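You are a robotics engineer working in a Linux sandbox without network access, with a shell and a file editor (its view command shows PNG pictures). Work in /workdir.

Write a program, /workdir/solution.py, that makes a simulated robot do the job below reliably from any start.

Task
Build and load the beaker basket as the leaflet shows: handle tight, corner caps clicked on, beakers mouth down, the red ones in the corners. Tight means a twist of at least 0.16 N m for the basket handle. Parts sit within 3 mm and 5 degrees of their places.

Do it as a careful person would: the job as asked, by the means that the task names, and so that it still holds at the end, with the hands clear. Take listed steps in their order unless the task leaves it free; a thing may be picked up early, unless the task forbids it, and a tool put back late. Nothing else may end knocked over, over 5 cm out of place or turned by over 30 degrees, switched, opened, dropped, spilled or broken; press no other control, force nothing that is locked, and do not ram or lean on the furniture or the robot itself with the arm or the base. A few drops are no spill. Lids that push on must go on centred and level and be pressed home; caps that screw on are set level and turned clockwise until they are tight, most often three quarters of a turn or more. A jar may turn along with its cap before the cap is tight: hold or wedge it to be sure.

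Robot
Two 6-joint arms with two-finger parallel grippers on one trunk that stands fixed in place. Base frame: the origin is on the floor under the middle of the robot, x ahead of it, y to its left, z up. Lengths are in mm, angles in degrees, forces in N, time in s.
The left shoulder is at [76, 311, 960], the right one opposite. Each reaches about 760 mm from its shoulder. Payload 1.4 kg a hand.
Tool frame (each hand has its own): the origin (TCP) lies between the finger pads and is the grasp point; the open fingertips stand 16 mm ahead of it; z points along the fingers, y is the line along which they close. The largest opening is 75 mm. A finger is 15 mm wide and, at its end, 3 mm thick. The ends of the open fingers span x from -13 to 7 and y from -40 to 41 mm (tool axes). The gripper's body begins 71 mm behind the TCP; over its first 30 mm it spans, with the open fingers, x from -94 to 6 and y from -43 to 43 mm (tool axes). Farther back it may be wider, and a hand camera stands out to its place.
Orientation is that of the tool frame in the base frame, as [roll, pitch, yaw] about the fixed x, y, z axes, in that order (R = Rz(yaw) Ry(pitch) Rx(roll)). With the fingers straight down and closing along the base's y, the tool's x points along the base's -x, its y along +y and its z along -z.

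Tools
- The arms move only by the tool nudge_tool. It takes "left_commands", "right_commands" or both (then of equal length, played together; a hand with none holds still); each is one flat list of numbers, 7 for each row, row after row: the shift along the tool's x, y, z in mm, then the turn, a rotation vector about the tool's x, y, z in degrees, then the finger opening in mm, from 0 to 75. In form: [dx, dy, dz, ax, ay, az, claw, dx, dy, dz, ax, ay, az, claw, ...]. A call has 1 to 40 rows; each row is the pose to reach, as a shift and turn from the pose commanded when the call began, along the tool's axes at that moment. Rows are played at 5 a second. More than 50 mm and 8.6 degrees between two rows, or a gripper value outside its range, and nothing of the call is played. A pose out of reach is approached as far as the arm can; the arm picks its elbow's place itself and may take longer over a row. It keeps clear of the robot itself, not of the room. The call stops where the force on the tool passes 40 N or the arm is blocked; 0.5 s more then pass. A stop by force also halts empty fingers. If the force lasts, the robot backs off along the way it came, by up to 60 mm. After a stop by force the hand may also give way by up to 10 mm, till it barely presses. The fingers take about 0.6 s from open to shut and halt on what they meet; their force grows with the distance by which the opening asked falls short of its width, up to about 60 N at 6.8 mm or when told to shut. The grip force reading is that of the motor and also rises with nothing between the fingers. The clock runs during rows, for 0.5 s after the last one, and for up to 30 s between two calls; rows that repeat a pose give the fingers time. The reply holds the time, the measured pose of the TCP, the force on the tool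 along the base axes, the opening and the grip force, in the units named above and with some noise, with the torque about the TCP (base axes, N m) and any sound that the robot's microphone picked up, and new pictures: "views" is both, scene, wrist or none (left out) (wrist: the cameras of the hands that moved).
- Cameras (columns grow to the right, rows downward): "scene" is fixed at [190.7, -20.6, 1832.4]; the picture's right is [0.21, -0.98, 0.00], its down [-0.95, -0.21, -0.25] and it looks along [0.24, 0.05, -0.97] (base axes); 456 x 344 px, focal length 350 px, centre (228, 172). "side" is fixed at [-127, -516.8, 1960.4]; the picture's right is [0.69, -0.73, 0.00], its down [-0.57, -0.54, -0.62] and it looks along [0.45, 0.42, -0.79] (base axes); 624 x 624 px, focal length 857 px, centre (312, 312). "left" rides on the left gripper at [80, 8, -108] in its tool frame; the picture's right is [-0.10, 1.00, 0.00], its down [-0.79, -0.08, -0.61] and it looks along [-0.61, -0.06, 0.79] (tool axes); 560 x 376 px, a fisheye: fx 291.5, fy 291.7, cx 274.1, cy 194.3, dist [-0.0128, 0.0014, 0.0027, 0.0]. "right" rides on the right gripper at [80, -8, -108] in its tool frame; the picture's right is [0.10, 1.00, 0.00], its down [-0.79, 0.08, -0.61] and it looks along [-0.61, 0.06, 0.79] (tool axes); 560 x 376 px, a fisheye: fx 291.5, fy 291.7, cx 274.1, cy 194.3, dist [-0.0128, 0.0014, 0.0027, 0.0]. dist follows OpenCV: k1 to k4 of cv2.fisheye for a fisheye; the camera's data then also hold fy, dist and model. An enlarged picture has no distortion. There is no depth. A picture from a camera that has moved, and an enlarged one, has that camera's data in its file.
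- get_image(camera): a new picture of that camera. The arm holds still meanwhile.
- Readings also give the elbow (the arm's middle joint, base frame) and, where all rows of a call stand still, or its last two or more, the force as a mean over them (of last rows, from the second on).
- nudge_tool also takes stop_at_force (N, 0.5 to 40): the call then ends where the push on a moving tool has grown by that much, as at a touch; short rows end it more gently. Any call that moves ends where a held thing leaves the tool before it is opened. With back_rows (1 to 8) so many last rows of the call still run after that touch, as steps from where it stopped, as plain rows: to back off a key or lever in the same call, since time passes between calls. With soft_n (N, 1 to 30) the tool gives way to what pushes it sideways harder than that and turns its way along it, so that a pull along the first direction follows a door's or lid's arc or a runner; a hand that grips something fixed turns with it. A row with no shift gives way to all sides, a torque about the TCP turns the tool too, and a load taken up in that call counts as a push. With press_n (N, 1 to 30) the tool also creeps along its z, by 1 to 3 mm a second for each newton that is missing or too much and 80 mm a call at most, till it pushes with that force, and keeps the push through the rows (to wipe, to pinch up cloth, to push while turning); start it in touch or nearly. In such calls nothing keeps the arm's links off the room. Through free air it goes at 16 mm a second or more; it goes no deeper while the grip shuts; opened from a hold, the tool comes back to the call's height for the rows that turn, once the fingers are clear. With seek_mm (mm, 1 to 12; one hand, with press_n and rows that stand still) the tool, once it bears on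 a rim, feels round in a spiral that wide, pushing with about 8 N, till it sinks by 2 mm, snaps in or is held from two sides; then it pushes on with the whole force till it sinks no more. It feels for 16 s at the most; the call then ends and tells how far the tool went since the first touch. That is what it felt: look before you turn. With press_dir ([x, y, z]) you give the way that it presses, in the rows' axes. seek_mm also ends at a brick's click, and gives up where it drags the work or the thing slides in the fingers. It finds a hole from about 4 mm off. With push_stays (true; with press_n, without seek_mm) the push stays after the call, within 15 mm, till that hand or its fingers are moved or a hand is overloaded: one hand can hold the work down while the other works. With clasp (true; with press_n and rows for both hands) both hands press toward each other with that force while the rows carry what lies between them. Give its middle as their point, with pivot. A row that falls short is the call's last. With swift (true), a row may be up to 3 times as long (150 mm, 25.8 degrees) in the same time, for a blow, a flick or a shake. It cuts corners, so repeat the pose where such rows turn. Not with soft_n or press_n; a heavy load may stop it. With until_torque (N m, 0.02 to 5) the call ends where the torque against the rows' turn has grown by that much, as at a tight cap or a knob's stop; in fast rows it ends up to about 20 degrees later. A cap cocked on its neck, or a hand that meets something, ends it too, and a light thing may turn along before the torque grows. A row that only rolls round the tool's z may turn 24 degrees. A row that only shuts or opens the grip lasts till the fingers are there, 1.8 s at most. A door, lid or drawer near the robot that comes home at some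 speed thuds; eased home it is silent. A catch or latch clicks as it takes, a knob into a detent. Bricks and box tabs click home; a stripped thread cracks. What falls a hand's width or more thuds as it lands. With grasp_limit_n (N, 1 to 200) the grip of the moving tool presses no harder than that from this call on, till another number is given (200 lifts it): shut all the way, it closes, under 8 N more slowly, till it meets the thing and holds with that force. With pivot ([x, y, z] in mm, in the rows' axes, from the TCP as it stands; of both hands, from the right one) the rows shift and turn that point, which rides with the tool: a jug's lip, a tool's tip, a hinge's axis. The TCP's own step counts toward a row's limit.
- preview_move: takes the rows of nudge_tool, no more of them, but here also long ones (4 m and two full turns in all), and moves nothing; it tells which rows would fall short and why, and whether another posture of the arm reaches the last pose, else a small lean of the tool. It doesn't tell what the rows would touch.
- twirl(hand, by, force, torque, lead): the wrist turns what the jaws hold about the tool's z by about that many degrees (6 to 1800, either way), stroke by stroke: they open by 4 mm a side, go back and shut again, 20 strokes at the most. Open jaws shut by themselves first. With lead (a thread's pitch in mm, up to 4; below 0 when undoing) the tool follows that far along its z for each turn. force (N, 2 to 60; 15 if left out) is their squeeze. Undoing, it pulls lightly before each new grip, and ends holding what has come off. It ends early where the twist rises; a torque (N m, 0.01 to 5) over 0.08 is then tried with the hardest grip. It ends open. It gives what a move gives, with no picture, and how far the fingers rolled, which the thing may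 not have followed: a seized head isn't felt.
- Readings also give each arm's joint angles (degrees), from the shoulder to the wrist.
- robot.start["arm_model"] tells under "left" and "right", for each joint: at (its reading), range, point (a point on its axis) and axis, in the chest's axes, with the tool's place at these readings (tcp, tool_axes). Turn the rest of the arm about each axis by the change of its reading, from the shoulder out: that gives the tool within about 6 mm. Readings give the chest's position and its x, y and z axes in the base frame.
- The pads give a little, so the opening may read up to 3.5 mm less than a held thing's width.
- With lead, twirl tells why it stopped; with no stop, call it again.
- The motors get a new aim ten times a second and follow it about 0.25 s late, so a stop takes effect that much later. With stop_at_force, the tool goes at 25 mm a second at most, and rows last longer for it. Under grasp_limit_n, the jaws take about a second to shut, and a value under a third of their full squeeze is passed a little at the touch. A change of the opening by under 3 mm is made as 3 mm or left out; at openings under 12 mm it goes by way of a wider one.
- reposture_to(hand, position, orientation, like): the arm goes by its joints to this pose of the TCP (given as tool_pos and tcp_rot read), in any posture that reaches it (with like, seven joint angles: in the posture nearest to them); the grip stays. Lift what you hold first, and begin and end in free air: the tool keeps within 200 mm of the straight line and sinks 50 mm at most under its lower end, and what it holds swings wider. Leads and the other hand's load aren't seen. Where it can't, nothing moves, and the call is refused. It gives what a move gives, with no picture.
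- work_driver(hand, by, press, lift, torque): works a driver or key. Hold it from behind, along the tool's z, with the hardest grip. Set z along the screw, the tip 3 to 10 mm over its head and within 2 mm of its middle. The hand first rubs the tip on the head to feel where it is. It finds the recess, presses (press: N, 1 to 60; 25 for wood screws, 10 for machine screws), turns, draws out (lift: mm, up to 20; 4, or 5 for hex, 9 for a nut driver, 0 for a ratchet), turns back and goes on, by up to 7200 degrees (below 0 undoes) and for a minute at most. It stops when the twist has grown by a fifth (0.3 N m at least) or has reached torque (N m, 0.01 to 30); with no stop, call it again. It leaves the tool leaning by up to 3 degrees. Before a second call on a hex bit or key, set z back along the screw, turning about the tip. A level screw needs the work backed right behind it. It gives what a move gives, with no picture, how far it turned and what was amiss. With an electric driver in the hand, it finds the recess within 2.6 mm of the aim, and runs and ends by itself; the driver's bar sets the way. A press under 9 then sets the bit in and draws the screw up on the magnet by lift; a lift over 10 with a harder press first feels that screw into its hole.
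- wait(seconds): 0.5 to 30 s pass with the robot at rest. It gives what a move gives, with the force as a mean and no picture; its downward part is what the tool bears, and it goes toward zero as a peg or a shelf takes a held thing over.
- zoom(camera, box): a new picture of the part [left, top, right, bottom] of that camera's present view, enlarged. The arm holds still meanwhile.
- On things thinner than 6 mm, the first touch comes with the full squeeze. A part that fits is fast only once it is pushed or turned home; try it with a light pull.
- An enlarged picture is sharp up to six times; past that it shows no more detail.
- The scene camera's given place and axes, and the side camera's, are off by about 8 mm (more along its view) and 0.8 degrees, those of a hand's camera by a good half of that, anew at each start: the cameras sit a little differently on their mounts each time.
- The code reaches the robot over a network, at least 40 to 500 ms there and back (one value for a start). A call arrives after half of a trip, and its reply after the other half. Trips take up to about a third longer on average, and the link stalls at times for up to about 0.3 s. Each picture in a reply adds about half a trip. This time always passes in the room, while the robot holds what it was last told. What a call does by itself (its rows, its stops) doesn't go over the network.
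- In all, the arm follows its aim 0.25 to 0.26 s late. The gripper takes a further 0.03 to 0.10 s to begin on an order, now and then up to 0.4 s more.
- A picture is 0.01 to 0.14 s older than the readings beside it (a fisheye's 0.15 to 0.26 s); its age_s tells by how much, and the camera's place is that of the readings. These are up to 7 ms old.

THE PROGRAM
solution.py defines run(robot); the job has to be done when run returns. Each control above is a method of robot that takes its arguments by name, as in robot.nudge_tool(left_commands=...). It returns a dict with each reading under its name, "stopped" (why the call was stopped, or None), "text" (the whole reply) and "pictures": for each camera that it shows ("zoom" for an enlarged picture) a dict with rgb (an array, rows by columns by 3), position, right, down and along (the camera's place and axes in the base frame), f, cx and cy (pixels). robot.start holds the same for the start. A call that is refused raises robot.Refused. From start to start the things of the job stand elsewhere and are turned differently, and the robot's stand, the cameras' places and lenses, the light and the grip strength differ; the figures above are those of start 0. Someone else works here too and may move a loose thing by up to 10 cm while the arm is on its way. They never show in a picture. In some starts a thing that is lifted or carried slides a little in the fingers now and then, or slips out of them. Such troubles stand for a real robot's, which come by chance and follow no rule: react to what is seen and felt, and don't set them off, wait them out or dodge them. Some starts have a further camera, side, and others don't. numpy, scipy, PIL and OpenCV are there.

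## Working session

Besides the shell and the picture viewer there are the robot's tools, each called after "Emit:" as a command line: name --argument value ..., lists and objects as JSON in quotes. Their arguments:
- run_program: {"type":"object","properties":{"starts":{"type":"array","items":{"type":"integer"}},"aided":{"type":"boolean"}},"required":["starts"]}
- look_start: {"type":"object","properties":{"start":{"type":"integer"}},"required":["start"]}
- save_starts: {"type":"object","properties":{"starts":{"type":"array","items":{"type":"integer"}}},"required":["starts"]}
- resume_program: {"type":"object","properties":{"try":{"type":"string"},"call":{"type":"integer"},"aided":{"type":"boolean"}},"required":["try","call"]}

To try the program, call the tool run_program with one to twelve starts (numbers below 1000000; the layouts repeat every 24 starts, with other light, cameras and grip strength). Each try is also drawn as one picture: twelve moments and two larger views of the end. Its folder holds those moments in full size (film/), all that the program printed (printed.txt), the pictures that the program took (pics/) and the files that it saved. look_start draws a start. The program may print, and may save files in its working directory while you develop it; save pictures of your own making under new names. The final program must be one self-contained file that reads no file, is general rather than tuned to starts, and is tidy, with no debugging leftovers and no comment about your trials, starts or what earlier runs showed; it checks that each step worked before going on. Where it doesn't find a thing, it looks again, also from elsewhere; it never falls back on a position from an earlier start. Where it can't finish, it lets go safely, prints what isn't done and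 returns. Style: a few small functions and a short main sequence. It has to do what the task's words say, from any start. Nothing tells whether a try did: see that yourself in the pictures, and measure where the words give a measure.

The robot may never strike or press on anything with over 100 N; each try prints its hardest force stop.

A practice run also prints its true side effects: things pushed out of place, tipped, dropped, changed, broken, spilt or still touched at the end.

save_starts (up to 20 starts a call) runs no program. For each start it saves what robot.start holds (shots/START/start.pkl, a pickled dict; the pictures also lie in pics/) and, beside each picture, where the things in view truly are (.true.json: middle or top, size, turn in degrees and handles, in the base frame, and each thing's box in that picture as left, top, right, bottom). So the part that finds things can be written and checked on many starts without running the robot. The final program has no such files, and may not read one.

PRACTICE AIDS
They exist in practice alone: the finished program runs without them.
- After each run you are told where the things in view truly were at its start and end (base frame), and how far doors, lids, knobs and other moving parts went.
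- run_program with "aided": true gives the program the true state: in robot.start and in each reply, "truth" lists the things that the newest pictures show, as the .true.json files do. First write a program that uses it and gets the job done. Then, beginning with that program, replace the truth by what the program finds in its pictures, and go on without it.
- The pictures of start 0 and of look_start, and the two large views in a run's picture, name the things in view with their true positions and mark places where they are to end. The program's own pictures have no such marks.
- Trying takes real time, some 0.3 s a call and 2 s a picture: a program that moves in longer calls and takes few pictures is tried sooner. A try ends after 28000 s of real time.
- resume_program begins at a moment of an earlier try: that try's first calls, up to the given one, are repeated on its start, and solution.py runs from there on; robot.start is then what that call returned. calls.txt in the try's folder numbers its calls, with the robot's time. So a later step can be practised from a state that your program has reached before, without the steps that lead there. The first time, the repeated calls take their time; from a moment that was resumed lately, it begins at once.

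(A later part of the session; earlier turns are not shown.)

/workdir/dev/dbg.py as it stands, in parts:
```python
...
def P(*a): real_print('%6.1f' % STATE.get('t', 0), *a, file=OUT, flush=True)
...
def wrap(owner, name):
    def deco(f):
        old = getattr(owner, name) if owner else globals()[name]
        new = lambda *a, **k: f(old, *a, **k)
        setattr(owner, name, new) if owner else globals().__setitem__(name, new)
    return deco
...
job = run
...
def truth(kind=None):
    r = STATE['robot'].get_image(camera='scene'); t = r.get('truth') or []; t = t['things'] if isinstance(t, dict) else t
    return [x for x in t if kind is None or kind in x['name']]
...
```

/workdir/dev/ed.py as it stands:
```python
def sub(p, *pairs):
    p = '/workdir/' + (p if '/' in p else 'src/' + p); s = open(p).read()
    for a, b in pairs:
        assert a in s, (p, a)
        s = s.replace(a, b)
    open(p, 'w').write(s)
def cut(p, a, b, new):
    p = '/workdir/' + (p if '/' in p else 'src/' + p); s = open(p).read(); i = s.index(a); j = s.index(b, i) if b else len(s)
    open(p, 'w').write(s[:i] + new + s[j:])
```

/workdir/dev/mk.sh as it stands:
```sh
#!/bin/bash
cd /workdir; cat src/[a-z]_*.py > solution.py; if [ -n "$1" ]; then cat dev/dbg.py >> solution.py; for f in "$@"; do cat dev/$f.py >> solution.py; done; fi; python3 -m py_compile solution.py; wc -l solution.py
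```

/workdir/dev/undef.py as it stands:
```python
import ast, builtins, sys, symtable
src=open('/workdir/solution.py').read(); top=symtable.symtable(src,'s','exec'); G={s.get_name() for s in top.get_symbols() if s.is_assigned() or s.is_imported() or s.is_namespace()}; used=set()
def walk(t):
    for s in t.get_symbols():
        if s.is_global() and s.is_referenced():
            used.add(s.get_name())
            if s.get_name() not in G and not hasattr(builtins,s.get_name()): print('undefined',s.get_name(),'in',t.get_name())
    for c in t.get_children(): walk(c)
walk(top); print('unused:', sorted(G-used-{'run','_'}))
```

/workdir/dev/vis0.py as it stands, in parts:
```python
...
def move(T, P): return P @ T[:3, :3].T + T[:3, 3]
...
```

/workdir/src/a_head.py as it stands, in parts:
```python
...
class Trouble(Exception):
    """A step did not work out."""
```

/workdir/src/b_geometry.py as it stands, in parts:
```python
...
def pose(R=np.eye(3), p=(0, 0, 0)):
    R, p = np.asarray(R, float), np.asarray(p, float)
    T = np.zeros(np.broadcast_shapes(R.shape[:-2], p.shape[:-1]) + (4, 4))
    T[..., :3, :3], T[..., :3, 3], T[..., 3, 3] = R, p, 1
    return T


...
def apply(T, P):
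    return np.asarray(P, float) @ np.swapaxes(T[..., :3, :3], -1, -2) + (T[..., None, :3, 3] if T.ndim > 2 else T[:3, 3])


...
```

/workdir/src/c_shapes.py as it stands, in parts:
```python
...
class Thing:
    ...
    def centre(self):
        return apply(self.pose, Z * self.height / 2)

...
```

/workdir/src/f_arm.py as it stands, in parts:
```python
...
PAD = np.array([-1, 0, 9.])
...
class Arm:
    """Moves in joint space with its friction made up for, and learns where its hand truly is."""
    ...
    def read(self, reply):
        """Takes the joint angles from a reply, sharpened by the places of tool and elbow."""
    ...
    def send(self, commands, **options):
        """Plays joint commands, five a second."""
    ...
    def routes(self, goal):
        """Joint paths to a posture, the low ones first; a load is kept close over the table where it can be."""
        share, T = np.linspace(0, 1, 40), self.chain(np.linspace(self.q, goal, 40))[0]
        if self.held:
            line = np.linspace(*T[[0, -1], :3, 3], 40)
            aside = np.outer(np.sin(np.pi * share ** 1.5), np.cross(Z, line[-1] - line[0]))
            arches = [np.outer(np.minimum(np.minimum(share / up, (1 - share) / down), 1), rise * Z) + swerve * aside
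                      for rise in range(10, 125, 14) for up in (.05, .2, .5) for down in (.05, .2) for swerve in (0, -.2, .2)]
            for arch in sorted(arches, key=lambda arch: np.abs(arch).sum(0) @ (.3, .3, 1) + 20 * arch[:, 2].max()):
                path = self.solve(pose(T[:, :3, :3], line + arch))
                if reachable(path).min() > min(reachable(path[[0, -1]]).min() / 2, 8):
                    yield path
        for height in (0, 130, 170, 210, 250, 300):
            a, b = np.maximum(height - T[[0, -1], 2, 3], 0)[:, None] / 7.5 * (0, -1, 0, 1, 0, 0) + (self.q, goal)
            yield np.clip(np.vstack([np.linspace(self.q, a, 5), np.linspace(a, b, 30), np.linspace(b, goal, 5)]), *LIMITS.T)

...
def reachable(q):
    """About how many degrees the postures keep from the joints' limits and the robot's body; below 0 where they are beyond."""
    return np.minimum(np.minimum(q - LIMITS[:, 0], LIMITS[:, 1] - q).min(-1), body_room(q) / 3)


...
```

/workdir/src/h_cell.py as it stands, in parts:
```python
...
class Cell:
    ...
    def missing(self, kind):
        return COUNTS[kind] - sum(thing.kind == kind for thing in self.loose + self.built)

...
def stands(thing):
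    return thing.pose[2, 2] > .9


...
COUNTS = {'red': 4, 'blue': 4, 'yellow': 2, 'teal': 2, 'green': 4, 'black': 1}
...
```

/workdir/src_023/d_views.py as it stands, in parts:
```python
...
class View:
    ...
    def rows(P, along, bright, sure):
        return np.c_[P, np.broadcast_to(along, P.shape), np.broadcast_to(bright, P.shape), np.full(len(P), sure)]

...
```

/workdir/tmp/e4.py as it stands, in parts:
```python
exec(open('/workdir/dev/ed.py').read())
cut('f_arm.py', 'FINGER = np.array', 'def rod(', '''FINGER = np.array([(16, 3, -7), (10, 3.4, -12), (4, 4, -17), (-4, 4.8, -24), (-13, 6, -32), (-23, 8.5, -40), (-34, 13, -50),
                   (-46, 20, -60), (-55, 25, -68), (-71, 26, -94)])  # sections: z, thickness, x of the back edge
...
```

```bash
cd /workdir && cat > tmp/e1.py <<'EOF'
exec(open('/workdir/dev/ed.py').read())
sub('f_arm.py', ("if reachable(path).min() > 0:", "if reachable(path).min() > min(reachable(path[[0, -1]]).min() / 2, 8):"))
EOF
python3 tmp/e1.py; cat > dev/x9.py <<'EOF'
# recovery test: the hand lets go of a few parts during the carry; the handle is not screwed
def main(robot):
    rng = np.random.default_rng(int(robot.start['pictures']['scene']['rgb'].sum()))
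    drops = set(rng.choice(range(9, 17), 3, replace=False).tolist()) | {int(rng.choice(range(4, 9)))}
    STATE.update(maxprints=22, limit=2500); P('DROPS', drops)
    @wrap(None, 'tighten')
    def _(old, c, h): c.tight = True
    @wrap(None, 'carry')
    def _(old, c, move, rise):
        k = c.places.index(move.place) if move.place in c.places else -1
        if k not in drops: return old(c, move, rise)
        drops.remove(k); arm = move.arm; send = arm.send
        def dropping(commands, **o):
            n = int(len(commands) * rng.uniform(.25, .75)); arm.send = send; plain = robot.nudge_tool
            def nudge(**k):
                key = arm.side + '_commands'; rows = np.reshape(k[key], (-1, 7)); rows[-3:, 6] = min(75, arm.width + 25); k[key] = rows.ravel().tolist(); return plain(**k)
            robot.nudge_tool = nudge
            try: send(commands[:n + 2], **o)
            finally: del robot.nudge_tool; arm.held = None; P('DROPPED', move.thing.kind, apply(arm.tool, PAD))
            raise Trouble('test drop')
        arm.send = dropping
        try: old(c, move, rise)
        finally: arm.send = send
    @wrap(Cell, 'survey')
    def _(old, s):
        old(s); B = STATE.get('B')
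        P('SURVEY loose', [(t.kind[:3], *t.centre.round().astype(int).tolist(), int(np.degrees(np.arccos(t.pose[2, 2])))) for t in s.loose if not stands(t)], 'missing', {k: s.missing(k) for k in COUNTS if s.missing(k)})
        if B is not None: P('SURVEY true', [(t['name'][-6:], *(t['centre'] - B).astype(int).tolist(), t['tilt']) for t in truth() if t['tilt'] > 8])
    job(robot)
EOF
dev/mk.sh x9; python3 dev/undef.py
```

```text
1830 solution.py
unused: ['VIEWS', 'restore']
```

Emit:
run_program --starts '[24,25,26,32,34,36,38,39,41,43,44,46]' --aided true

```text
start 24: the program ran to its end; ended at 699 s after 345 calls; force stops 0; side effects: none; picture: runs/029_start24/film.png
truly, at the start (base frame, mm): divider middle [560.0, -112.0, 772.0], turned 0.0 degrees; divider middle [565.0, -136.0, 772.0], turned 0.0 degrees; divider middle [560.0, -184.0, 772.0], turned 0.0 degrees; divider middle [560.0, -220.0, 772.0], turned 0.0 degrees; juice beaker middle [352.0, 212.0, 778.0], turned 92.0 degrees; juice beaker middle [381.0, 286.0, 778.0], turned 64.0 degrees; juice beaker middle [442.0, 205.0, 778.0], turned 89.0 degrees; juice beaker middle [475.0, 317.0, 778.0], turned 94.0 degrees; juice beaker middle [554.0, 222.0, 778.0], turned 85.0 degrees; juice beaker middle [551.0, 296.0, 778.0], turned 74.0 degrees; juice beaker middle [630.0, 217.0, 778.0], turned 91.0 degrees; juice beaker middle [660.0, 318.0, 778.0], turned 67.0 degrees; basket handle middle [421.0, -138.0, 757.0], turned -106.0 degrees; corner cap middle [344.0, -27.0, 751.0], turned -106.0 degrees; corner cap middle [325.0, -73.0, 751.0], turned 58.0 degrees; corner cap middle [355.0, 28.0, 751.0], turned 86.0 degrees
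truly, at the end (base frame, mm): divider middle [493.0, 8.0, 774.0], turned -1.0 degrees; divider middle [493.0, 70.0, 774.0], turned -1.0 degrees; divider middle [462.0, 39.0, 774.0], turned 89.0 degrees; divider middle [524.0, 39.0, 774.0], turned 89.0 degrees; juice beaker middle [352.0, 212.0, 778.0], turned 92.0 degrees; juice beaker middle [381.0, 286.0, 778.0], turned 64.0 degrees; juice beaker middle [442.0, 205.0, 778.0], turned 89.0 degrees; juice beaker middle [475.0, 317.0, 778.0], turned 94.0 degrees; juice beaker middle [554.0, 222.0, 778.0], turned 85.0 degrees; juice beaker middle [551.0, 296.0, 778.0], turned 74.0 degrees; juice beaker middle [630.0, 217.0, 778.0], turned 91.0 degrees; juice beaker middle [660.0, 318.0, 778.0], turned 67.0 degrees; basket handle middle [493.0, 40.0, 808.0], turned -140.0 degrees; corner cap middle [594.0, 139.0, 802.0], turned -67.0 degrees; corner cap middle [592.0, -61.0, 802.0], turned 6.0 degrees; corner cap middle [368.0, 89.0, 751.0], turned 79.0 degrees
458 Setback: the corner cap is not where it was
662 Setback: test drop
^^^^^^^^^^^^^^^^^^^^^^^^^^^^^^^^^^^^^^^^^^^^^^^^^^^^^^^^^^^^^^^^^^^^^^^^^^^^^^^^^^^^^^^^^^^^^^^^^^^^^^^^^^^^^^^^^^^^^^^^^^^^^^^^^^^^^^^^^^^^^^^^^^^^^^^^^^^^^^^^^^^^^^^^^^^^^^^^^^^^^^^^^^^^^^^^^^^^^^^^
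_pickle.PicklingError: Can't pickle <class '<run_path>.Arm'>: import of module '<run_path>' failed

start 25: the program ran to its end; ended at 457 s after 297 calls; force stops 0; side effects: none; picture: runs/029_start25/film.png
truly, at the start (base frame, mm): divider middle [560.0, -112.0, 772.0], turned 0.0 degrees; divider middle [560.0, -148.0, 772.0], turned 0.0 degrees; divider middle [560.0, -184.0, 772.0], turned 0.0 degrees; divider middle [560.0, -220.0, 772.0], turned 0.0 degrees; juice beaker middle [346.0, 198.0, 778.0], turned 104.0 degrees; juice beaker middle [386.0, 317.0, 778.0], turned 106.0 degrees; juice beaker middle [476.0, 212.0, 778.0], turned 101.0 degrees; juice beaker middle [476.0, 303.0, 778.0], turned 99.0 degrees; juice beaker middle [560.0, 222.0, 778.0], turned 88.0 degrees; juice beaker middle [545.0, 292.0, 778.0], turned 90.0 degrees; juice beaker middle [647.0, 198.0, 778.0], turned 82.0 degrees; juice beaker middle [672.0, 306.0, 778.0], turned 105.0 degrees; basket handle middle [346.0, 17.0, 757.0], turned -47.0 degrees; corner cap middle [321.0, -75.0, 751.0], turned -103.0 degrees; corner cap middle [428.0, -117.0, 751.0], turned 170.0 degrees; corner cap middle [445.0, -249.0, 751.0], turned -101.0 degrees
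truly, at the end (base frame, mm): divider middle [494.0, 70.0, 774.0], turned 0.0 degrees; divider middle [494.0, 8.0, 774.0], turned 0.0 degrees; divider middle [464.0, 39.0, 774.0], turned 90.0 degrees; divider middle [526.0, 40.0, 774.0], turned 90.0 degrees; juice beaker middle [346.0, 198.0, 778.0], turned 104.0 degrees; juice beaker middle [386.0, 317.0, 778.0], turned 106.0 degrees; juice beaker middle [476.0, 212.0, 778.0], turned 101.0 degrees; juice beaker middle [476.0, 303.0, 778.0], turned 99.0 degrees; juice beaker middle [560.0, 222.0, 778.0], turned 88.0 degrees; juice beaker middle [545.0, 292.0, 778.0], turned 90.0 degrees; juice beaker middle [647.0, 198.0, 778.0], turned 82.0 degrees; juice beaker middle [672.0, 306.0, 778.0], turned 105.0 degrees; basket handle middle [494.0, 39.0, 808.0], turned -150.0 degrees; corner cap middle [321.0, -75.0, 751.0], turned -103.0 degrees; corner cap middle [375.0, -117.0, 751.0], turned 163.0 degrees; corner cap middle [556.0, -69.0, 753.0], turned 138.0 degrees
368 Setback: the corner cap is not where it was
423 Setback: test drop
^^^^^^^^^^^^^^^^^^^^^^^^^^^^^^^^^^^^^^^^^^^^^^^^^^^^^^^^^^^^^^^^^^^^^^^^^^^^^^^^^^^^^^^^^^^^^^^^^^^^^^^^^^^^^^^^^^^^^^^^^^^^^^^^^^^^^^^^^^^^^^^^^^^^^^^^^^^^^^^^^^^^^^^^^^^^^^^^^^^^^^^^^^^^^^^^^^^^^^^^
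_pickle.PicklingError: Can't pickle <class '<run_path>.Arm'>: import of module '<run_path>' failed

start 26: the program ran to its end; ended at 452 s after 312 calls; force stops 0; side effects: none; picture: runs/029_start26/film.png
truly, at the start (base frame, mm): divider middle [555.0, -162.0, 772.0], turned 0.0 degrees; divider middle [560.0, -198.0, 772.0], turned 0.0 degrees; divider middle [560.0, -234.0, 772.0], turned 0.0 degrees; divider middle [560.0, -270.0, 772.0], turned 0.0 degrees; juice beaker middle [385.0, 171.0, 778.0], turned 91.0 degrees; juice beaker middle [380.0, 274.0, 778.0], turned 52.0 degrees; juice beaker middle [455.0, 177.0, 778.0], turned 91.0 degrees; juice beaker middle [468.0, 275.0, 778.0], turned 77.0 degrees; juice beaker middle [530.0, 151.0, 778.0], turned 96.0 degrees; juice beaker middle [554.0, 237.0, 778.0], turned 82.0 degrees; juice beaker middle [620.0, 159.0, 778.0], turned 82.0 degrees; juice beaker middle [635.0, 271.0, 778.0], turned 102.0 degrees; basket handle middle [363.0, -213.0, 757.0], turned -177.0 degrees; corner cap middle [341.0, -95.0, 751.0], turned 34.0 degrees; corner cap middle [440.0, -301.0, 751.0], turned -157.0 degrees; corner cap middle [323.0, 73.0, 751.0], turned -160.0 degrees
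truly, at the end (base frame, mm): divider middle [493.0, -42.0, 774.0], turned 0.0 degrees; divider middle [493.0, 20.0, 774.0], turned 0.0 degrees; divider middle [463.0, -10.0, 774.0], turned 90.0 degrees; divider middle [525.0, -11.0, 774.0], turned 90.0 degrees; juice beaker middle [385.0, 171.0, 778.0], turned 91.0 degrees; juice beaker middle [380.0, 274.0, 778.0], turned 52.0 degrees; juice beaker middle [455.0, 177.0, 778.0], turned 91.0 degrees; juice beaker middle [468.0, 275.0, 778.0], turned 77.0 degrees; juice beaker middle [530.0, 151.0, 778.0], turned 96.0 degrees; juice beaker middle [554.0, 237.0, 778.0], turned 82.0 degrees; juice beaker middle [609.0, 188.0, 778.0], turned 82.0 degrees; juice beaker middle [635.0, 271.0, 778.0], turned 102.0 degrees; basket handle middle [493.0, -10.0, 808.0], turned -160.0 degrees; corner cap middle [594.0, 89.0, 802.0], turned 78.0 degrees; corner cap middle [593.0, -111.0, 802.0], turned -137.0 degrees; corner cap middle [323.0, 73.0, 751.0], turned -160.0 degrees
421 Setback: test drop
^^^^^^^^^^^^^^^^^^^^^^^^^^^^^^^^^^^^^^^^^^^^^^^^^^^^^^^^^^^^^^^^^^^^^^^^^^^^^^^^^^^^^^^^^^^^^^^^^^^^^^^^^^^^^^^^^^^^^^^^^^^^^^^^^^^^^^^^^^^^^^^^^^^^^^^^^^^^^^^^^^^^^^^^^^^^^^^^^^^^^^^^^^^^^^^^^^^^^^^^
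_pickle.PicklingError: Can't pickle <class '<run_path>.Arm'>: import of module '<run_path>' failed

start 32: the program ran to its end; ended at 409 s after 264 calls; force stops 0; side effects: none; picture: runs/029_start32/film.png
truly, at the start (base frame, mm): divider middle [505.0, -91.0, 768.0], turned 2.0 degrees; divider middle [510.0, -148.0, 772.0], turned 0.0 degrees; divider middle [510.0, -184.0, 772.0], turned 0.0 degrees; divider middle [510.0, -220.0, 772.0], turned 0.0 degrees; juice beaker middle [325.0, 214.0, 778.0], turned 93.0 degrees; juice beaker middle [315.0, 318.0, 778.0], turned 104.0 degrees; juice beaker middle [395.0, 221.0, 778.0], turned 101.0 degrees; juice beaker middle [397.0, 337.0, 778.0], turned 93.0 degrees; juice beaker middle [506.0, 204.0, 778.0], turned 93.0 degrees; juice beaker middle [473.0, 317.0, 778.0], turned 93.0 degrees; juice beaker middle [576.0, 221.0, 778.0], turned 88.0 degrees; juice beaker middle [596.0, 326.0, 778.0], turned 91.0 degrees; basket handle middle [298.0, -202.0, 757.0], turned 50.0 degrees; corner cap middle [285.0, 4.0, 751.0], turned -88.0 degrees; corner cap middle [379.0, -110.0, 751.0], turned -102.0 degrees; corner cap middle [527.0, -262.0, 751.0], turned 59.0 degrees
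truly, at the end (base frame, mm): divider middle [444.0, 9.0, 774.0], turned 0.0 degrees; divider middle [444.0, 71.0, 774.0], turned 0.0 degrees; divider middle [476.0, 39.0, 774.0], turned 90.0 degrees; divider middle [413.0, 40.0, 774.0], turned 90.0 degrees; juice beaker middle [325.0, 214.0, 778.0], turned 93.0 degrees; juice beaker middle [315.0, 318.0, 778.0], turned 104.0 degrees; juice beaker middle [395.0, 221.0, 778.0], turned 101.0 degrees; juice beaker middle [397.0, 337.0, 778.0], turned 93.0 degrees; juice beaker middle [506.0, 204.0, 778.0], turned 93.0 degrees; juice beaker middle [473.0, 317.0, 778.0], turned 93.0 degrees; juice beaker middle [576.0, 221.0, 778.0], turned 88.0 degrees; juice beaker middle [596.0, 326.0, 778.0], turned 91.0 degrees; basket handle middle [444.0, 40.0, 808.0], turned -58.0 degrees; corner cap middle [285.0, 4.0, 751.0], turned -88.0 degrees; corner cap middle [452.0, -76.0, 751.0], turned -57.0 degrees; corner cap middle [527.0, -262.0, 751.0], turned 59.0 degrees
378 Setback: test drop
^^^^^^^^^^^^^^^^^^^^^^^^^^^^^^^^^^^^^^^^^^^^^^^^^^^^^^^^^^^^^^^^^^^^^^^^^^^^^^^^^^^^^^^^^^^^^^^^^^^^^^^^^^^^^^^^^^^^^^^^^^^^^^^^^^^^^^^^^^^^^^^^^^^^^^^^^^^^^^^^^^^^^^^^^^^^^^^^^^^^^^^^^^^^^^^^^^^^^^^^
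_pickle.PicklingError: Can't pickle <class '<run_path>.Arm'>: import of module '<run_path>' failed

start 34: the program ran to its end; ended at 773 s after 522 calls; force stops 0; side effects: none; picture: runs/029_start34/film.png
truly, at the start (base frame, mm): divider middle [560.0, -112.0, 772.0], turned 0.0 degrees; divider middle [560.0, -148.0, 772.0], turned 0.0 degrees; divider middle [560.0, -184.0, 772.0], turned 0.0 degrees; divider middle [560.0, -220.0, 772.0], turned 0.0 degrees; juice beaker middle [380.0, 204.0, 778.0], turned 65.0 degrees; juice beaker middle [369.0, 333.0, 778.0], turned 103.0 degrees; juice beaker middle [474.0, 205.0, 778.0], turned 91.0 degrees; juice beaker middle [450.0, 290.0, 778.0], turned 94.0 degrees; juice beaker middle [555.0, 222.0, 778.0], turned 90.0 degrees; juice beaker middle [534.0, 298.0, 778.0], turned 78.0 degrees; juice beaker middle [626.0, 208.0, 778.0], turned 92.0 degrees; juice beaker middle [619.0, 330.0, 778.0], turned 103.0 degrees; basket handle middle [411.0, -158.0, 757.0], turned -113.0 degrees; corner cap middle [357.0, 86.0, 751.0], turned 16.0 degrees; corner cap middle [330.0, -84.0, 751.0], turned -55.0 degrees; corner cap middle [448.0, -252.0, 751.0], turned -33.0 degrees
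truly, at the end (base frame, mm): divider middle [471.0, 13.0, 774.0], turned -2.0 degrees; divider middle [472.0, 74.0, 774.0], turned -2.0 degrees; divider middle [440.0, 45.0, 774.0], turned 88.0 degrees; divider middle [502.0, 42.0, 774.0], turned 88.0 degrees; juice beaker middle [380.0, 204.0, 778.0], turned 65.0 degrees; juice beaker middle [369.0, 333.0, 778.0], turned 103.0 degrees; juice beaker middle [474.0, 205.0, 778.0], turned 91.0 degrees; juice beaker middle [450.0, 290.0, 778.0], turned 94.0 degrees; juice beaker middle [555.0, 222.0, 778.0], turned 90.0 degrees; juice beaker middle [534.0, 298.0, 778.0], turned 78.0 degrees; juice beaker middle [626.0, 208.0, 778.0], turned 92.0 degrees; juice beaker middle [619.0, 330.0, 778.0], turned 103.0 degrees; basket handle middle [471.0, 44.0, 808.0], turned -135.0 degrees; corner cap middle [123.0, 182.0, 55.0], turned -90.0 degrees; corner cap middle [573.0, 141.0, 802.0], turned -26.0 degrees; corner cap middle [568.0, -59.0, 802.0], turned -14.0 degrees
473 Trying again: the handle does not go onto its stud
673 Setback: test drop
^^^^^^^^^^^^^^^^^^^^^^^^^^^^^^^^^^^^^^^^^^^^^^^^^^^^^^^^^^^^^^^^^^^^^^^^^^^^^^^^^^^^^^^^^^^^^^^^^^^^^^^^^^^^^^^^^^^^^^^^^^^^^^^^^^^^^^^^^^^^^^^^^^^^^^^^^^^^^^^^^^^^^^^^^^^^^^^^^^^^^^^^^^^^^^^^^^^^^^^^
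_pickle.PicklingError: Can't pickle <class '<run_path>.Arm'>: import of module '<run_path>' failed

start 36: the program ran to its end; ended at 621 s after 363 calls; force stops 0; side effects: none; picture: runs/029_start36/film.png
truly, at the start (base frame, mm): divider middle [533.0, -192.0, 768.0], turned 0.0 degrees; divider middle [566.0, -226.0, 772.0], turned -2.0 degrees; divider middle [560.0, -284.0, 772.0], turned 0.0 degrees; divider middle [560.0, -320.0, 772.0], turned 0.0 degrees; juice beaker middle [356.0, 121.0, 778.0], turned 101.0 degrees; juice beaker middle [385.0, 230.0, 778.0], turned 103.0 degrees; juice beaker middle [439.0, 114.0, 778.0], turned 56.0 degrees; juice beaker middle [468.0, 199.0, 778.0], turned 95.0 degrees; juice beaker middle [536.0, 100.0, 778.0], turned 98.0 degrees; juice beaker middle [544.0, 209.0, 778.0], turned 92.0 degrees; juice beaker middle [624.0, 107.0, 778.0], turned 93.0 degrees; juice beaker middle [640.0, 236.0, 778.0], turned 114.0 degrees; basket handle middle [311.0, -11.0, 752.0], turned 112.0 degrees; corner cap middle [436.0, -301.0, 751.0], turned -151.0 degrees; corner cap middle [422.0, -241.0, 751.0], turned -77.0 degrees; corner cap middle [328.0, -84.0, 751.0], turned 47.0 degrees
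truly, at the end (base frame, mm): divider middle [493.0, -92.0, 774.0], turned 0.0 degrees; divider middle [493.0, -30.0, 774.0], turned 0.0 degrees; divider middle [462.0, -60.0, 774.0], turned 90.0 degrees; divider middle [524.0, -61.0, 774.0], turned 90.0 degrees; juice beaker middle [356.0, 121.0, 778.0], turned 101.0 degrees; juice beaker middle [385.0, 230.0, 778.0], turned 103.0 degrees; juice beaker middle [439.0, 114.0, 778.0], turned 56.0 degrees; juice beaker middle [468.0, 199.0, 778.0], turned 95.0 degrees; juice beaker middle [536.0, 100.0, 778.0], turned 98.0 degrees; juice beaker middle [544.0, 209.0, 778.0], turned 92.0 degrees; juice beaker middle [624.0, 107.0, 778.0], turned 93.0 degrees; juice beaker middle [640.0, 236.0, 778.0], turned 114.0 degrees; basket handle middle [493.0, -61.0, 808.0], turned -164.0 degrees; corner cap middle [593.0, -160.0, 802.0], turned -140.0 degrees; corner cap middle [428.0, -254.0, 751.0], turned -161.0 degrees; corner cap middle [328.0, -84.0, 751.0], turned 47.0 degrees
584 Setback: test drop
^^^^^^^^^^^^^^^^^^^^^^^^^^^^^^^^^^^^^^^^^^^^^^^^^^^^^^^^^^^^^^^^^^^^^^^^^^^^^^^^^^^^^^^^^^^^^^^^^^^^^^^^^^^^^^^^^^^^^^^^^^^^^^^^^^^^^^^^^^^^^^^^^^^^^^^^^^^^^^^^^^^^^^^^^^^^^^^^^^^^^^^^^^^^^^^^^^^^^^^^
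_pickle.PicklingError: Can't pickle <class '<run_path>.Arm'>: import of module '<run_path>' failed

start 38: the program ran to its end; ended at 449 s after 258 calls; force stops 0; side effects: none; picture: runs/029_start38/film.png
truly, at the start (base frame, mm): divider middle [565.0, -131.0, 767.0], turned -4.0 degrees; divider middle [566.0, -181.0, 772.0], turned 3.0 degrees; divider middle [560.0, -234.0, 772.0], turned 0.0 degrees; divider middle [560.0, -270.0, 772.0], turned 0.0 degrees; juice beaker middle [378.0, 149.0, 778.0], turned 87.0 degrees; juice beaker middle [348.0, 279.0, 778.0], turned 107.0 degrees; juice beaker middle [474.0, 172.0, 778.0], turned 95.0 degrees; juice beaker middle [462.0, 257.0, 778.0], turned 71.0 degrees; juice beaker middle [542.0, 164.0, 778.0], turned 87.0 degrees; juice beaker middle [550.0, 236.0, 778.0], turned 71.0 degrees; juice beaker middle [611.0, 155.0, 778.0], turned 87.0 degrees; juice beaker middle [674.0, 271.0, 778.0], turned 70.0 degrees; basket handle middle [418.0, -273.0, 757.0], turned 126.0 degrees; corner cap middle [402.0, -179.0, 751.0], turned 44.0 degrees; corner cap middle [341.0, -266.0, 751.0], turned -108.0 degrees; corner cap middle [326.0, -89.0, 751.0], turned -74.0 degrees
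truly, at the end (base frame, mm): divider middle [491.0, -43.0, 774.0], turned 0.0 degrees; divider middle [490.0, 18.0, 774.0], turned 0.0 degrees; divider middle [460.0, -13.0, 774.0], turned 90.0 degrees; divider middle [522.0, -13.0, 774.0], turned 90.0 degrees; juice beaker middle [378.0, 149.0, 778.0], turned 87.0 degrees; juice beaker middle [348.0, 279.0, 778.0], turned 107.0 degrees; juice beaker middle [474.0, 172.0, 778.0], turned 95.0 degrees; juice beaker middle [462.0, 257.0, 778.0], turned 71.0 degrees; juice beaker middle [542.0, 164.0, 778.0], turned 87.0 degrees; juice beaker middle [550.0, 236.0, 778.0], turned 71.0 degrees; juice beaker middle [611.0, 155.0, 778.0], turned 87.0 degrees; juice beaker middle [674.0, 271.0, 778.0], turned 70.0 degrees; basket handle middle [491.0, -12.0, 808.0], turned -160.0 degrees; corner cap middle [592.0, -111.0, 802.0], turned 43.0 degrees; corner cap middle [341.0, -266.0, 751.0], turned -108.0 degrees; corner cap middle [357.0, -94.0, 751.0], turned -82.0 degrees
420 Setback: test drop
^^^^^^^^^^^^^^^^^^^^^^^^^^^^^^^^^^^^^^^^^^^^^^^^^^^^^^^^^^^^^^^^^^^^^^^^^^^^^^^^^^^^^^^^^^^^^^^^^^^^^^^^^^^^^^^^^^^^^^^^^^^^^^^^^^^^^^^^^^^^^^^^^^^^^^^^^^^^^^^^^^^^^^^^^^^^^^^^^^^^^^^^^^^^^^^^^^^^^^^^
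_pickle.PicklingError: Can't pickle <class '<run_path>.Arm'>: import of module '<run_path>' failed

start 39: the program ran to its end; ended at 643 s after 394 calls; force stops 0; side effects: none; picture: runs/029_start39/film.png
truly, at the start (base frame, mm): divider middle [521.0, -193.0, 768.0], turned 0.0 degrees; divider middle [497.0, -245.0, 772.0], turned 6.0 degrees; divider middle [510.0, -284.0, 772.0], turned 0.0 degrees; divider middle [510.0, -320.0, 772.0], turned 1.0 degrees; juice beaker middle [317.0, 107.0, 778.0], turned 59.0 degrees; juice beaker middle [408.0, 262.0, 778.0], turned 94.0 degrees; juice beaker middle [414.0, 116.0, 778.0], turned 94.0 degrees; juice beaker middle [412.0, 193.0, 778.0], turned 92.0 degrees; juice beaker middle [482.0, 100.0, 778.0], turned 88.0 degrees; juice beaker middle [492.0, 192.0, 778.0], turned 88.0 degrees; juice beaker middle [570.0, 114.0, 778.0], turned 105.0 degrees; juice beaker middle [581.0, 184.0, 778.0], turned 89.0 degrees; basket handle middle [383.0, -321.0, 756.0], turned -61.0 degrees; corner cap middle [293.0, -331.0, 751.0], turned -152.0 degrees; corner cap middle [275.0, -87.0, 751.0], turned 28.0 degrees; corner cap middle [343.0, -217.0, 751.0], turned -131.0 degrees
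truly, at the end (base frame, mm): divider middle [450.0, -66.0, 774.0], turned -4.0 degrees; divider middle [453.0, -4.0, 774.0], turned -4.0 degrees; divider middle [421.0, -33.0, 774.0], turned 86.0 degrees; divider middle [482.0, -37.0, 774.0], turned 86.0 degrees; juice beaker middle [317.0, 107.0, 778.0], turned 59.0 degrees; juice beaker middle [408.0, 262.0, 778.0], turned 94.0 degrees; juice beaker middle [414.0, 116.0, 778.0], turned 94.0 degrees; juice beaker middle [412.0, 193.0, 778.0], turned 92.0 degrees; juice beaker middle [482.0, 100.0, 778.0], turned 88.0 degrees; juice beaker middle [492.0, 192.0, 778.0], turned 88.0 degrees; juice beaker middle [570.0, 114.0, 778.0], turned 105.0 degrees; juice beaker middle [581.0, 184.0, 778.0], turned 89.0 degrees; basket handle middle [451.0, -34.0, 808.0], turned -162.0 degrees; corner cap middle [293.0, -331.0, 751.0], turned -152.0 degrees; corner cap middle [514.0, -132.0, 802.0], turned -15.0 degrees; corner cap middle [313.0, -122.0, 751.0], turned -115.0 degrees
315 Setback: stopped in row 13 (right hand): the held thing left the tool; the comm
491 Setback: the corner cap is not where it was
548 Setback: test drop
^^^^^^^^^^^^^^^^^^^^^^^^^^^^^^^^^^^^^^^^^^^^^^^^^^^^^^^^^^^^^^^^^^^^^^^^^^^^^^^^^^^^^^^^^^^^^^^^^^^^^^^^^^^^^^^^^^^^^^^^^^^^^^^^^^^^^^^^^^^^^^^^^^^^^^^^^^^^^^^^^^^^^^^^^^^^^^^^^^^^^^^^^^^^^^^^^^^^^^^^
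_pickle.PicklingError: Can't pickle <class '<run_path>.Arm'>: import of module '<run_path>' failed

start 41: the program ran to its end; ended at 500 s after 328 calls; force stops 0; side effects: none; picture: runs/029_start41/film.png
truly, at the start (base frame, mm): divider middle [549.0, -80.0, 767.0], turned -5.0 degrees; divider middle [572.0, -128.0, 772.0], turned -4.0 degrees; divider middle [560.0, -184.0, 772.0], turned 0.0 degrees; divider middle [560.0, -220.0, 772.0], turned 0.0 degrees; juice beaker middle [342.0, 202.0, 778.0], turned 99.0 degrees; juice beaker middle [390.0, 302.0, 778.0], turned 100.0 degrees; juice beaker middle [458.0, 218.0, 778.0], turned 108.0 degrees; juice beaker middle [470.0, 331.0, 778.0], turned 67.0 degrees; juice beaker middle [551.0, 208.0, 778.0], turned 84.0 degrees; juice beaker middle [545.0, 292.0, 778.0], turned 90.0 degrees; juice beaker middle [650.0, 224.0, 778.0], turned 88.0 degrees; juice beaker middle [630.0, 306.0, 778.0], turned 76.0 degrees; basket handle middle [385.0, -146.0, 757.0], turned 91.0 degrees; corner cap middle [321.0, -163.0, 751.0], turned 138.0 degrees; corner cap middle [319.0, -20.0, 751.0], turned 76.0 degrees; corner cap middle [365.0, -242.0, 751.0], turned 120.0 degrees
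truly, at the end (base frame, mm): divider middle [493.0, 8.0, 774.0], turned 0.0 degrees; divider middle [493.0, 71.0, 774.0], turned 0.0 degrees; divider middle [525.0, 39.0, 774.0], turned 90.0 degrees; divider middle [462.0, 39.0, 774.0], turned 90.0 degrees; juice beaker middle [342.0, 202.0, 778.0], turned 99.0 degrees; juice beaker middle [390.0, 302.0, 778.0], turned 100.0 degrees; juice beaker middle [458.0, 218.0, 778.0], turned 108.0 degrees; juice beaker middle [470.0, 331.0, 778.0], turned 67.0 degrees; juice beaker middle [551.0, 208.0, 778.0], turned 84.0 degrees; juice beaker middle [545.0, 292.0, 778.0], turned 90.0 degrees; juice beaker middle [650.0, 224.0, 778.0], turned 88.0 degrees; juice beaker middle [630.0, 306.0, 778.0], turned 76.0 degrees; basket handle middle [493.0, 40.0, 808.0], turned -159.0 degrees; corner cap middle [458.0, -164.0, 752.0], turned 175.0 degrees; corner cap middle [319.0, -20.0, 751.0], turned 76.0 degrees; corner cap middle [365.0, -242.0, 751.0], turned 120.0 degrees
465 Setback: test drop
^^^^^^^^^^^^^^^^^^^^^^^^^^^^^^^^^^^^^^^^^^^^^^^^^^^^^^^^^^^^^^^^^^^^^^^^^^^^^^^^^^^^^^^^^^^^^^^^^^^^^^^^^^^^^^^^^^^^^^^^^^^^^^^^^^^^^^^^^^^^^^^^^^^^^^^^^^^^^^^^^^^^^^^^^^^^^^^^^^^^^^^^^^^^^^^^^^^^^^^^
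_pickle.PicklingError: Can't pickle <class '<run_path>.Arm'>: import of module '<run_path>' failed

start 43: the program ran to its end; ended at 450 s after 227 calls; force stops 0; side effects: none; picture: runs/029_start43/film.png
truly, at the start (base frame, mm): divider middle [533.0, -182.0, 766.0], turned -3.0 degrees; divider middle [560.0, -248.0, 772.0], turned 0.0 degrees; divider middle [560.0, -284.0, 772.0], turned 0.0 degrees; divider middle [560.0, -320.0, 772.0], turned 0.0 degrees; juice beaker middle [333.0, 71.0, 778.0], turned 83.0 degrees; juice beaker middle [376.0, 222.0, 778.0], turned 53.0 degrees; juice beaker middle [415.0, 92.0, 778.0], turned 87.0 degrees; juice beaker middle [459.0, 173.0, 778.0], turned 70.0 degrees; juice beaker middle [548.0, 111.0, 778.0], turned 70.0 degrees; juice beaker middle [532.0, 223.0, 778.0], turned 88.0 degrees; juice beaker middle [641.0, 124.0, 778.0], turned 86.0 degrees; juice beaker middle [633.0, 230.0, 778.0], turned 91.0 degrees; basket handle middle [305.0, -305.0, 751.0], turned 120.0 degrees; corner cap middle [341.0, -99.0, 751.0], turned -28.0 degrees; corner cap middle [325.0, -161.0, 751.0], turned -169.0 degrees; corner cap middle [351.0, 2.0, 751.0], turned 124.0 degrees
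truly, at the end (base frame, mm): divider middle [494.0, -90.0, 774.0], turned 1.0 degrees; divider middle [493.0, -29.0, 774.0], turned 0.0 degrees; divider middle [524.0, -60.0, 774.0], turned 90.0 degrees; divider middle [463.0, -60.0, 774.0], turned 90.0 degrees; juice beaker middle [333.0, 71.0, 778.0], turned 83.0 degrees; juice beaker middle [376.0, 222.0, 778.0], turned 53.0 degrees; juice beaker middle [415.0, 92.0, 778.0], turned 87.0 degrees; juice beaker middle [459.0, 173.0, 778.0], turned 70.0 degrees; juice beaker middle [548.0, 111.0, 778.0], turned 70.0 degrees; juice beaker middle [532.0, 223.0, 778.0], turned 88.0 degrees; juice beaker middle [641.0, 124.0, 778.0], turned 86.0 degrees; juice beaker middle [633.0, 230.0, 778.0], turned 91.0 degrees; basket handle middle [549.0, -136.0, 790.0], turned 32.0 degrees; corner cap middle [341.0, -99.0, 751.0], turned -28.0 degrees; corner cap middle [325.0, -161.0, 751.0], turned -169.0 degrees; corner cap middle [351.0, 2.0, 751.0], turned 124.0 degrees
405 Setback: test drop
^^^^^^^^^^^^^^^^^^^^^^^^^^^^^^^^^^^^^^^^^^^^^^^^^^^^^^^^^^^^^^^^^^^^^^^^^^^^^^^^^^^^^^^^^^^^^^^^^^^^^^^^^^^^^^^^^^^^^^^^^^^^^^^^^^^^^^^^^^^^^^^^^^^^^^^^^^^^^^^^^^^^^^^^^^^^^^^^^^^^^^^^^^^^^^^^^^^^^^^^
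_pickle.PicklingError: Can't pickle <class '<run_path>.Arm'>: import of module '<run_path>' failed

start 44: the program ran to its end; ended at 456 s after 317 calls; force stops 0; side effects: none; picture: runs/029_start44/film.png
truly, at the start (base frame, mm): divider middle [568.0, -157.0, 772.0], turned -7.0 degrees; divider middle [565.0, -205.0, 772.0], turned -6.0 degrees; divider middle [560.0, -234.0, 772.0], turned 0.0 degrees; divider middle [560.0, -270.0, 772.0], turned 0.0 degrees; juice beaker middle [392.0, 142.0, 778.0], turned 88.0 degrees; juice beaker middle [358.0, 277.0, 778.0], turned 94.0 degrees; juice beaker middle [465.0, 153.0, 778.0], turned 97.0 degrees; juice beaker middle [433.0, 270.0, 778.0], turned 67.0 degrees; juice beaker middle [554.0, 173.0, 778.0], turned 93.0 degrees; juice beaker middle [537.0, 247.0, 778.0], turned 106.0 degrees; juice beaker middle [645.0, 151.0, 778.0], turned 96.0 degrees; juice beaker middle [634.0, 268.0, 778.0], turned 80.0 degrees; basket handle middle [339.0, -261.0, 757.0], turned -52.0 degrees; corner cap middle [333.0, -143.0, 751.0], turned 147.0 degrees; corner cap middle [343.0, 26.0, 751.0], turned 32.0 degrees; corner cap middle [382.0, -147.0, 751.0], turned -163.0 degrees
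truly, at the end (base frame, mm): divider middle [494.0, 21.0, 774.0], turned 0.0 degrees; divider middle [494.0, -41.0, 774.0], turned 0.0 degrees; divider middle [463.0, -10.0, 774.0], turned 90.0 degrees; divider middle [526.0, -10.0, 774.0], turned 90.0 degrees; juice beaker middle [392.0, 142.0, 778.0], turned 88.0 degrees; juice beaker middle [358.0, 277.0, 778.0], turned 94.0 degrees; juice beaker middle [465.0, 153.0, 778.0], turned 97.0 degrees; juice beaker middle [433.0, 270.0, 778.0], turned 67.0 degrees; juice beaker middle [554.0, 173.0, 778.0], turned 93.0 degrees; juice beaker middle [537.0, 247.0, 778.0], turned 106.0 degrees; juice beaker middle [645.0, 151.0, 778.0], turned 96.0 degrees; juice beaker middle [634.0, 268.0, 778.0], turned 80.0 degrees; basket handle middle [494.0, -10.0, 808.0], turned -164.0 degrees; corner cap middle [594.0, 90.0, 802.0], turned -164.0 degrees; corner cap middle [594.0, -110.0, 802.0], turned -7.0 degrees; corner cap middle [382.0, -147.0, 751.0], turned -163.0 degrees
423 Setback: test drop
^^^^^^^^^^^^^^^^^^^^^^^^^^^^^^^^^^^^^^^^^^^^^^^^^^^^^^^^^^^^^^^^^^^^^^^^^^^^^^^^^^^^^^^^^^^^^^^^^^^^^^^^^^^^^^^^^^^^^^^^^^^^^^^^^^^^^^^^^^^^^^^^^^^^^^^^^^^^^^^^^^^^^^^^^^^^^^^^^^^^^^^^^^^^^^^^^^^^^^^^
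_pickle.PicklingError: Can't pickle <class '<run_path>.Arm'>: import of module '<run_path>' failed

start 46: the program ran to its end; ended at 478 s after 292 calls; force stops 0; side effects: none; picture: runs/029_start46/film.png
truly, at the start (base frame, mm): divider middle [560.0, -162.0, 772.0], turned 0.0 degrees; divider middle [534.0, -186.0, 772.0], turned 0.0 degrees; divider middle [560.0, -234.0, 772.0], turned 0.0 degrees; divider middle [560.0, -270.0, 772.0], turned 0.0 degrees; juice beaker middle [349.0, 173.0, 778.0], turned 98.0 degrees; juice beaker middle [478.0, 309.0, 778.0], turned 92.0 degrees; juice beaker middle [457.0, 154.0, 778.0], turned 92.0 degrees; juice beaker middle [378.0, 253.0, 778.0], turned 86.0 degrees; juice beaker middle [550.0, 165.0, 778.0], turned 92.0 degrees; juice beaker middle [547.0, 252.0, 778.0], turned 90.0 degrees; juice beaker middle [651.0, 145.0, 778.0], turned 89.0 degrees; juice beaker middle [639.0, 265.0, 778.0], turned 74.0 degrees; basket handle middle [302.0, -19.0, 751.0], turned 145.0 degrees; corner cap middle [324.0, -178.0, 751.0], turned -128.0 degrees; corner cap middle [401.0, -268.0, 751.0], turned -38.0 degrees; corner cap middle [337.0, 84.0, 751.0], turned -117.0 degrees
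truly, at the end (base frame, mm): divider middle [493.0, 20.0, 774.0], turned 0.0 degrees; divider middle [493.0, -42.0, 774.0], turned 0.0 degrees; divider middle [462.0, -11.0, 774.0], turned 90.0 degrees; divider middle [525.0, -11.0, 774.0], turned 90.0 degrees; juice beaker middle [349.0, 173.0, 778.0], turned 98.0 degrees; juice beaker middle [478.0, 309.0, 778.0], turned 92.0 degrees; juice beaker middle [457.0, 154.0, 778.0], turned 92.0 degrees; juice beaker middle [378.0, 253.0, 778.0], turned 86.0 degrees; juice beaker middle [550.0, 165.0, 778.0], turned 92.0 degrees; juice beaker middle [547.0, 252.0, 778.0], turned 90.0 degrees; juice beaker middle [651.0, 145.0, 778.0], turned 89.0 degrees; juice beaker middle [639.0, 265.0, 778.0], turned 74.0 degrees; basket handle middle [493.0, -11.0, 808.0], turned -165.0 degrees; corner cap middle [310.0, -247.0, 751.0], turned -118.0 degrees; corner cap middle [401.0, -268.0, 751.0], turned -38.0 degrees; corner cap middle [325.0, 5.0, 751.0], turned 100.0 degrees
446 Setback: test drop
^^^^^^^^^^^^^^^^^^^^^^^^^^^^^^^^^^^^^^^^^^^^^^^^^^^^^^^^^^^^^^^^^^^^^^^^^^^^^^^^^^^^^^^^^^^^^^^^^^^^^^^^^^^^^^^^^^^^^^^^^^^^^^^^^^^^^^^^^^^^^^^^^^^^^^^^^^^^^^^^^^^^^^^^^^^^^^^^^^^^^^^^^^^^^^^^^^^^^^^^
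_pickle.PicklingError: Can't pickle <class '<run_path>.Arm'>: import of module '<run_path>' failed
```

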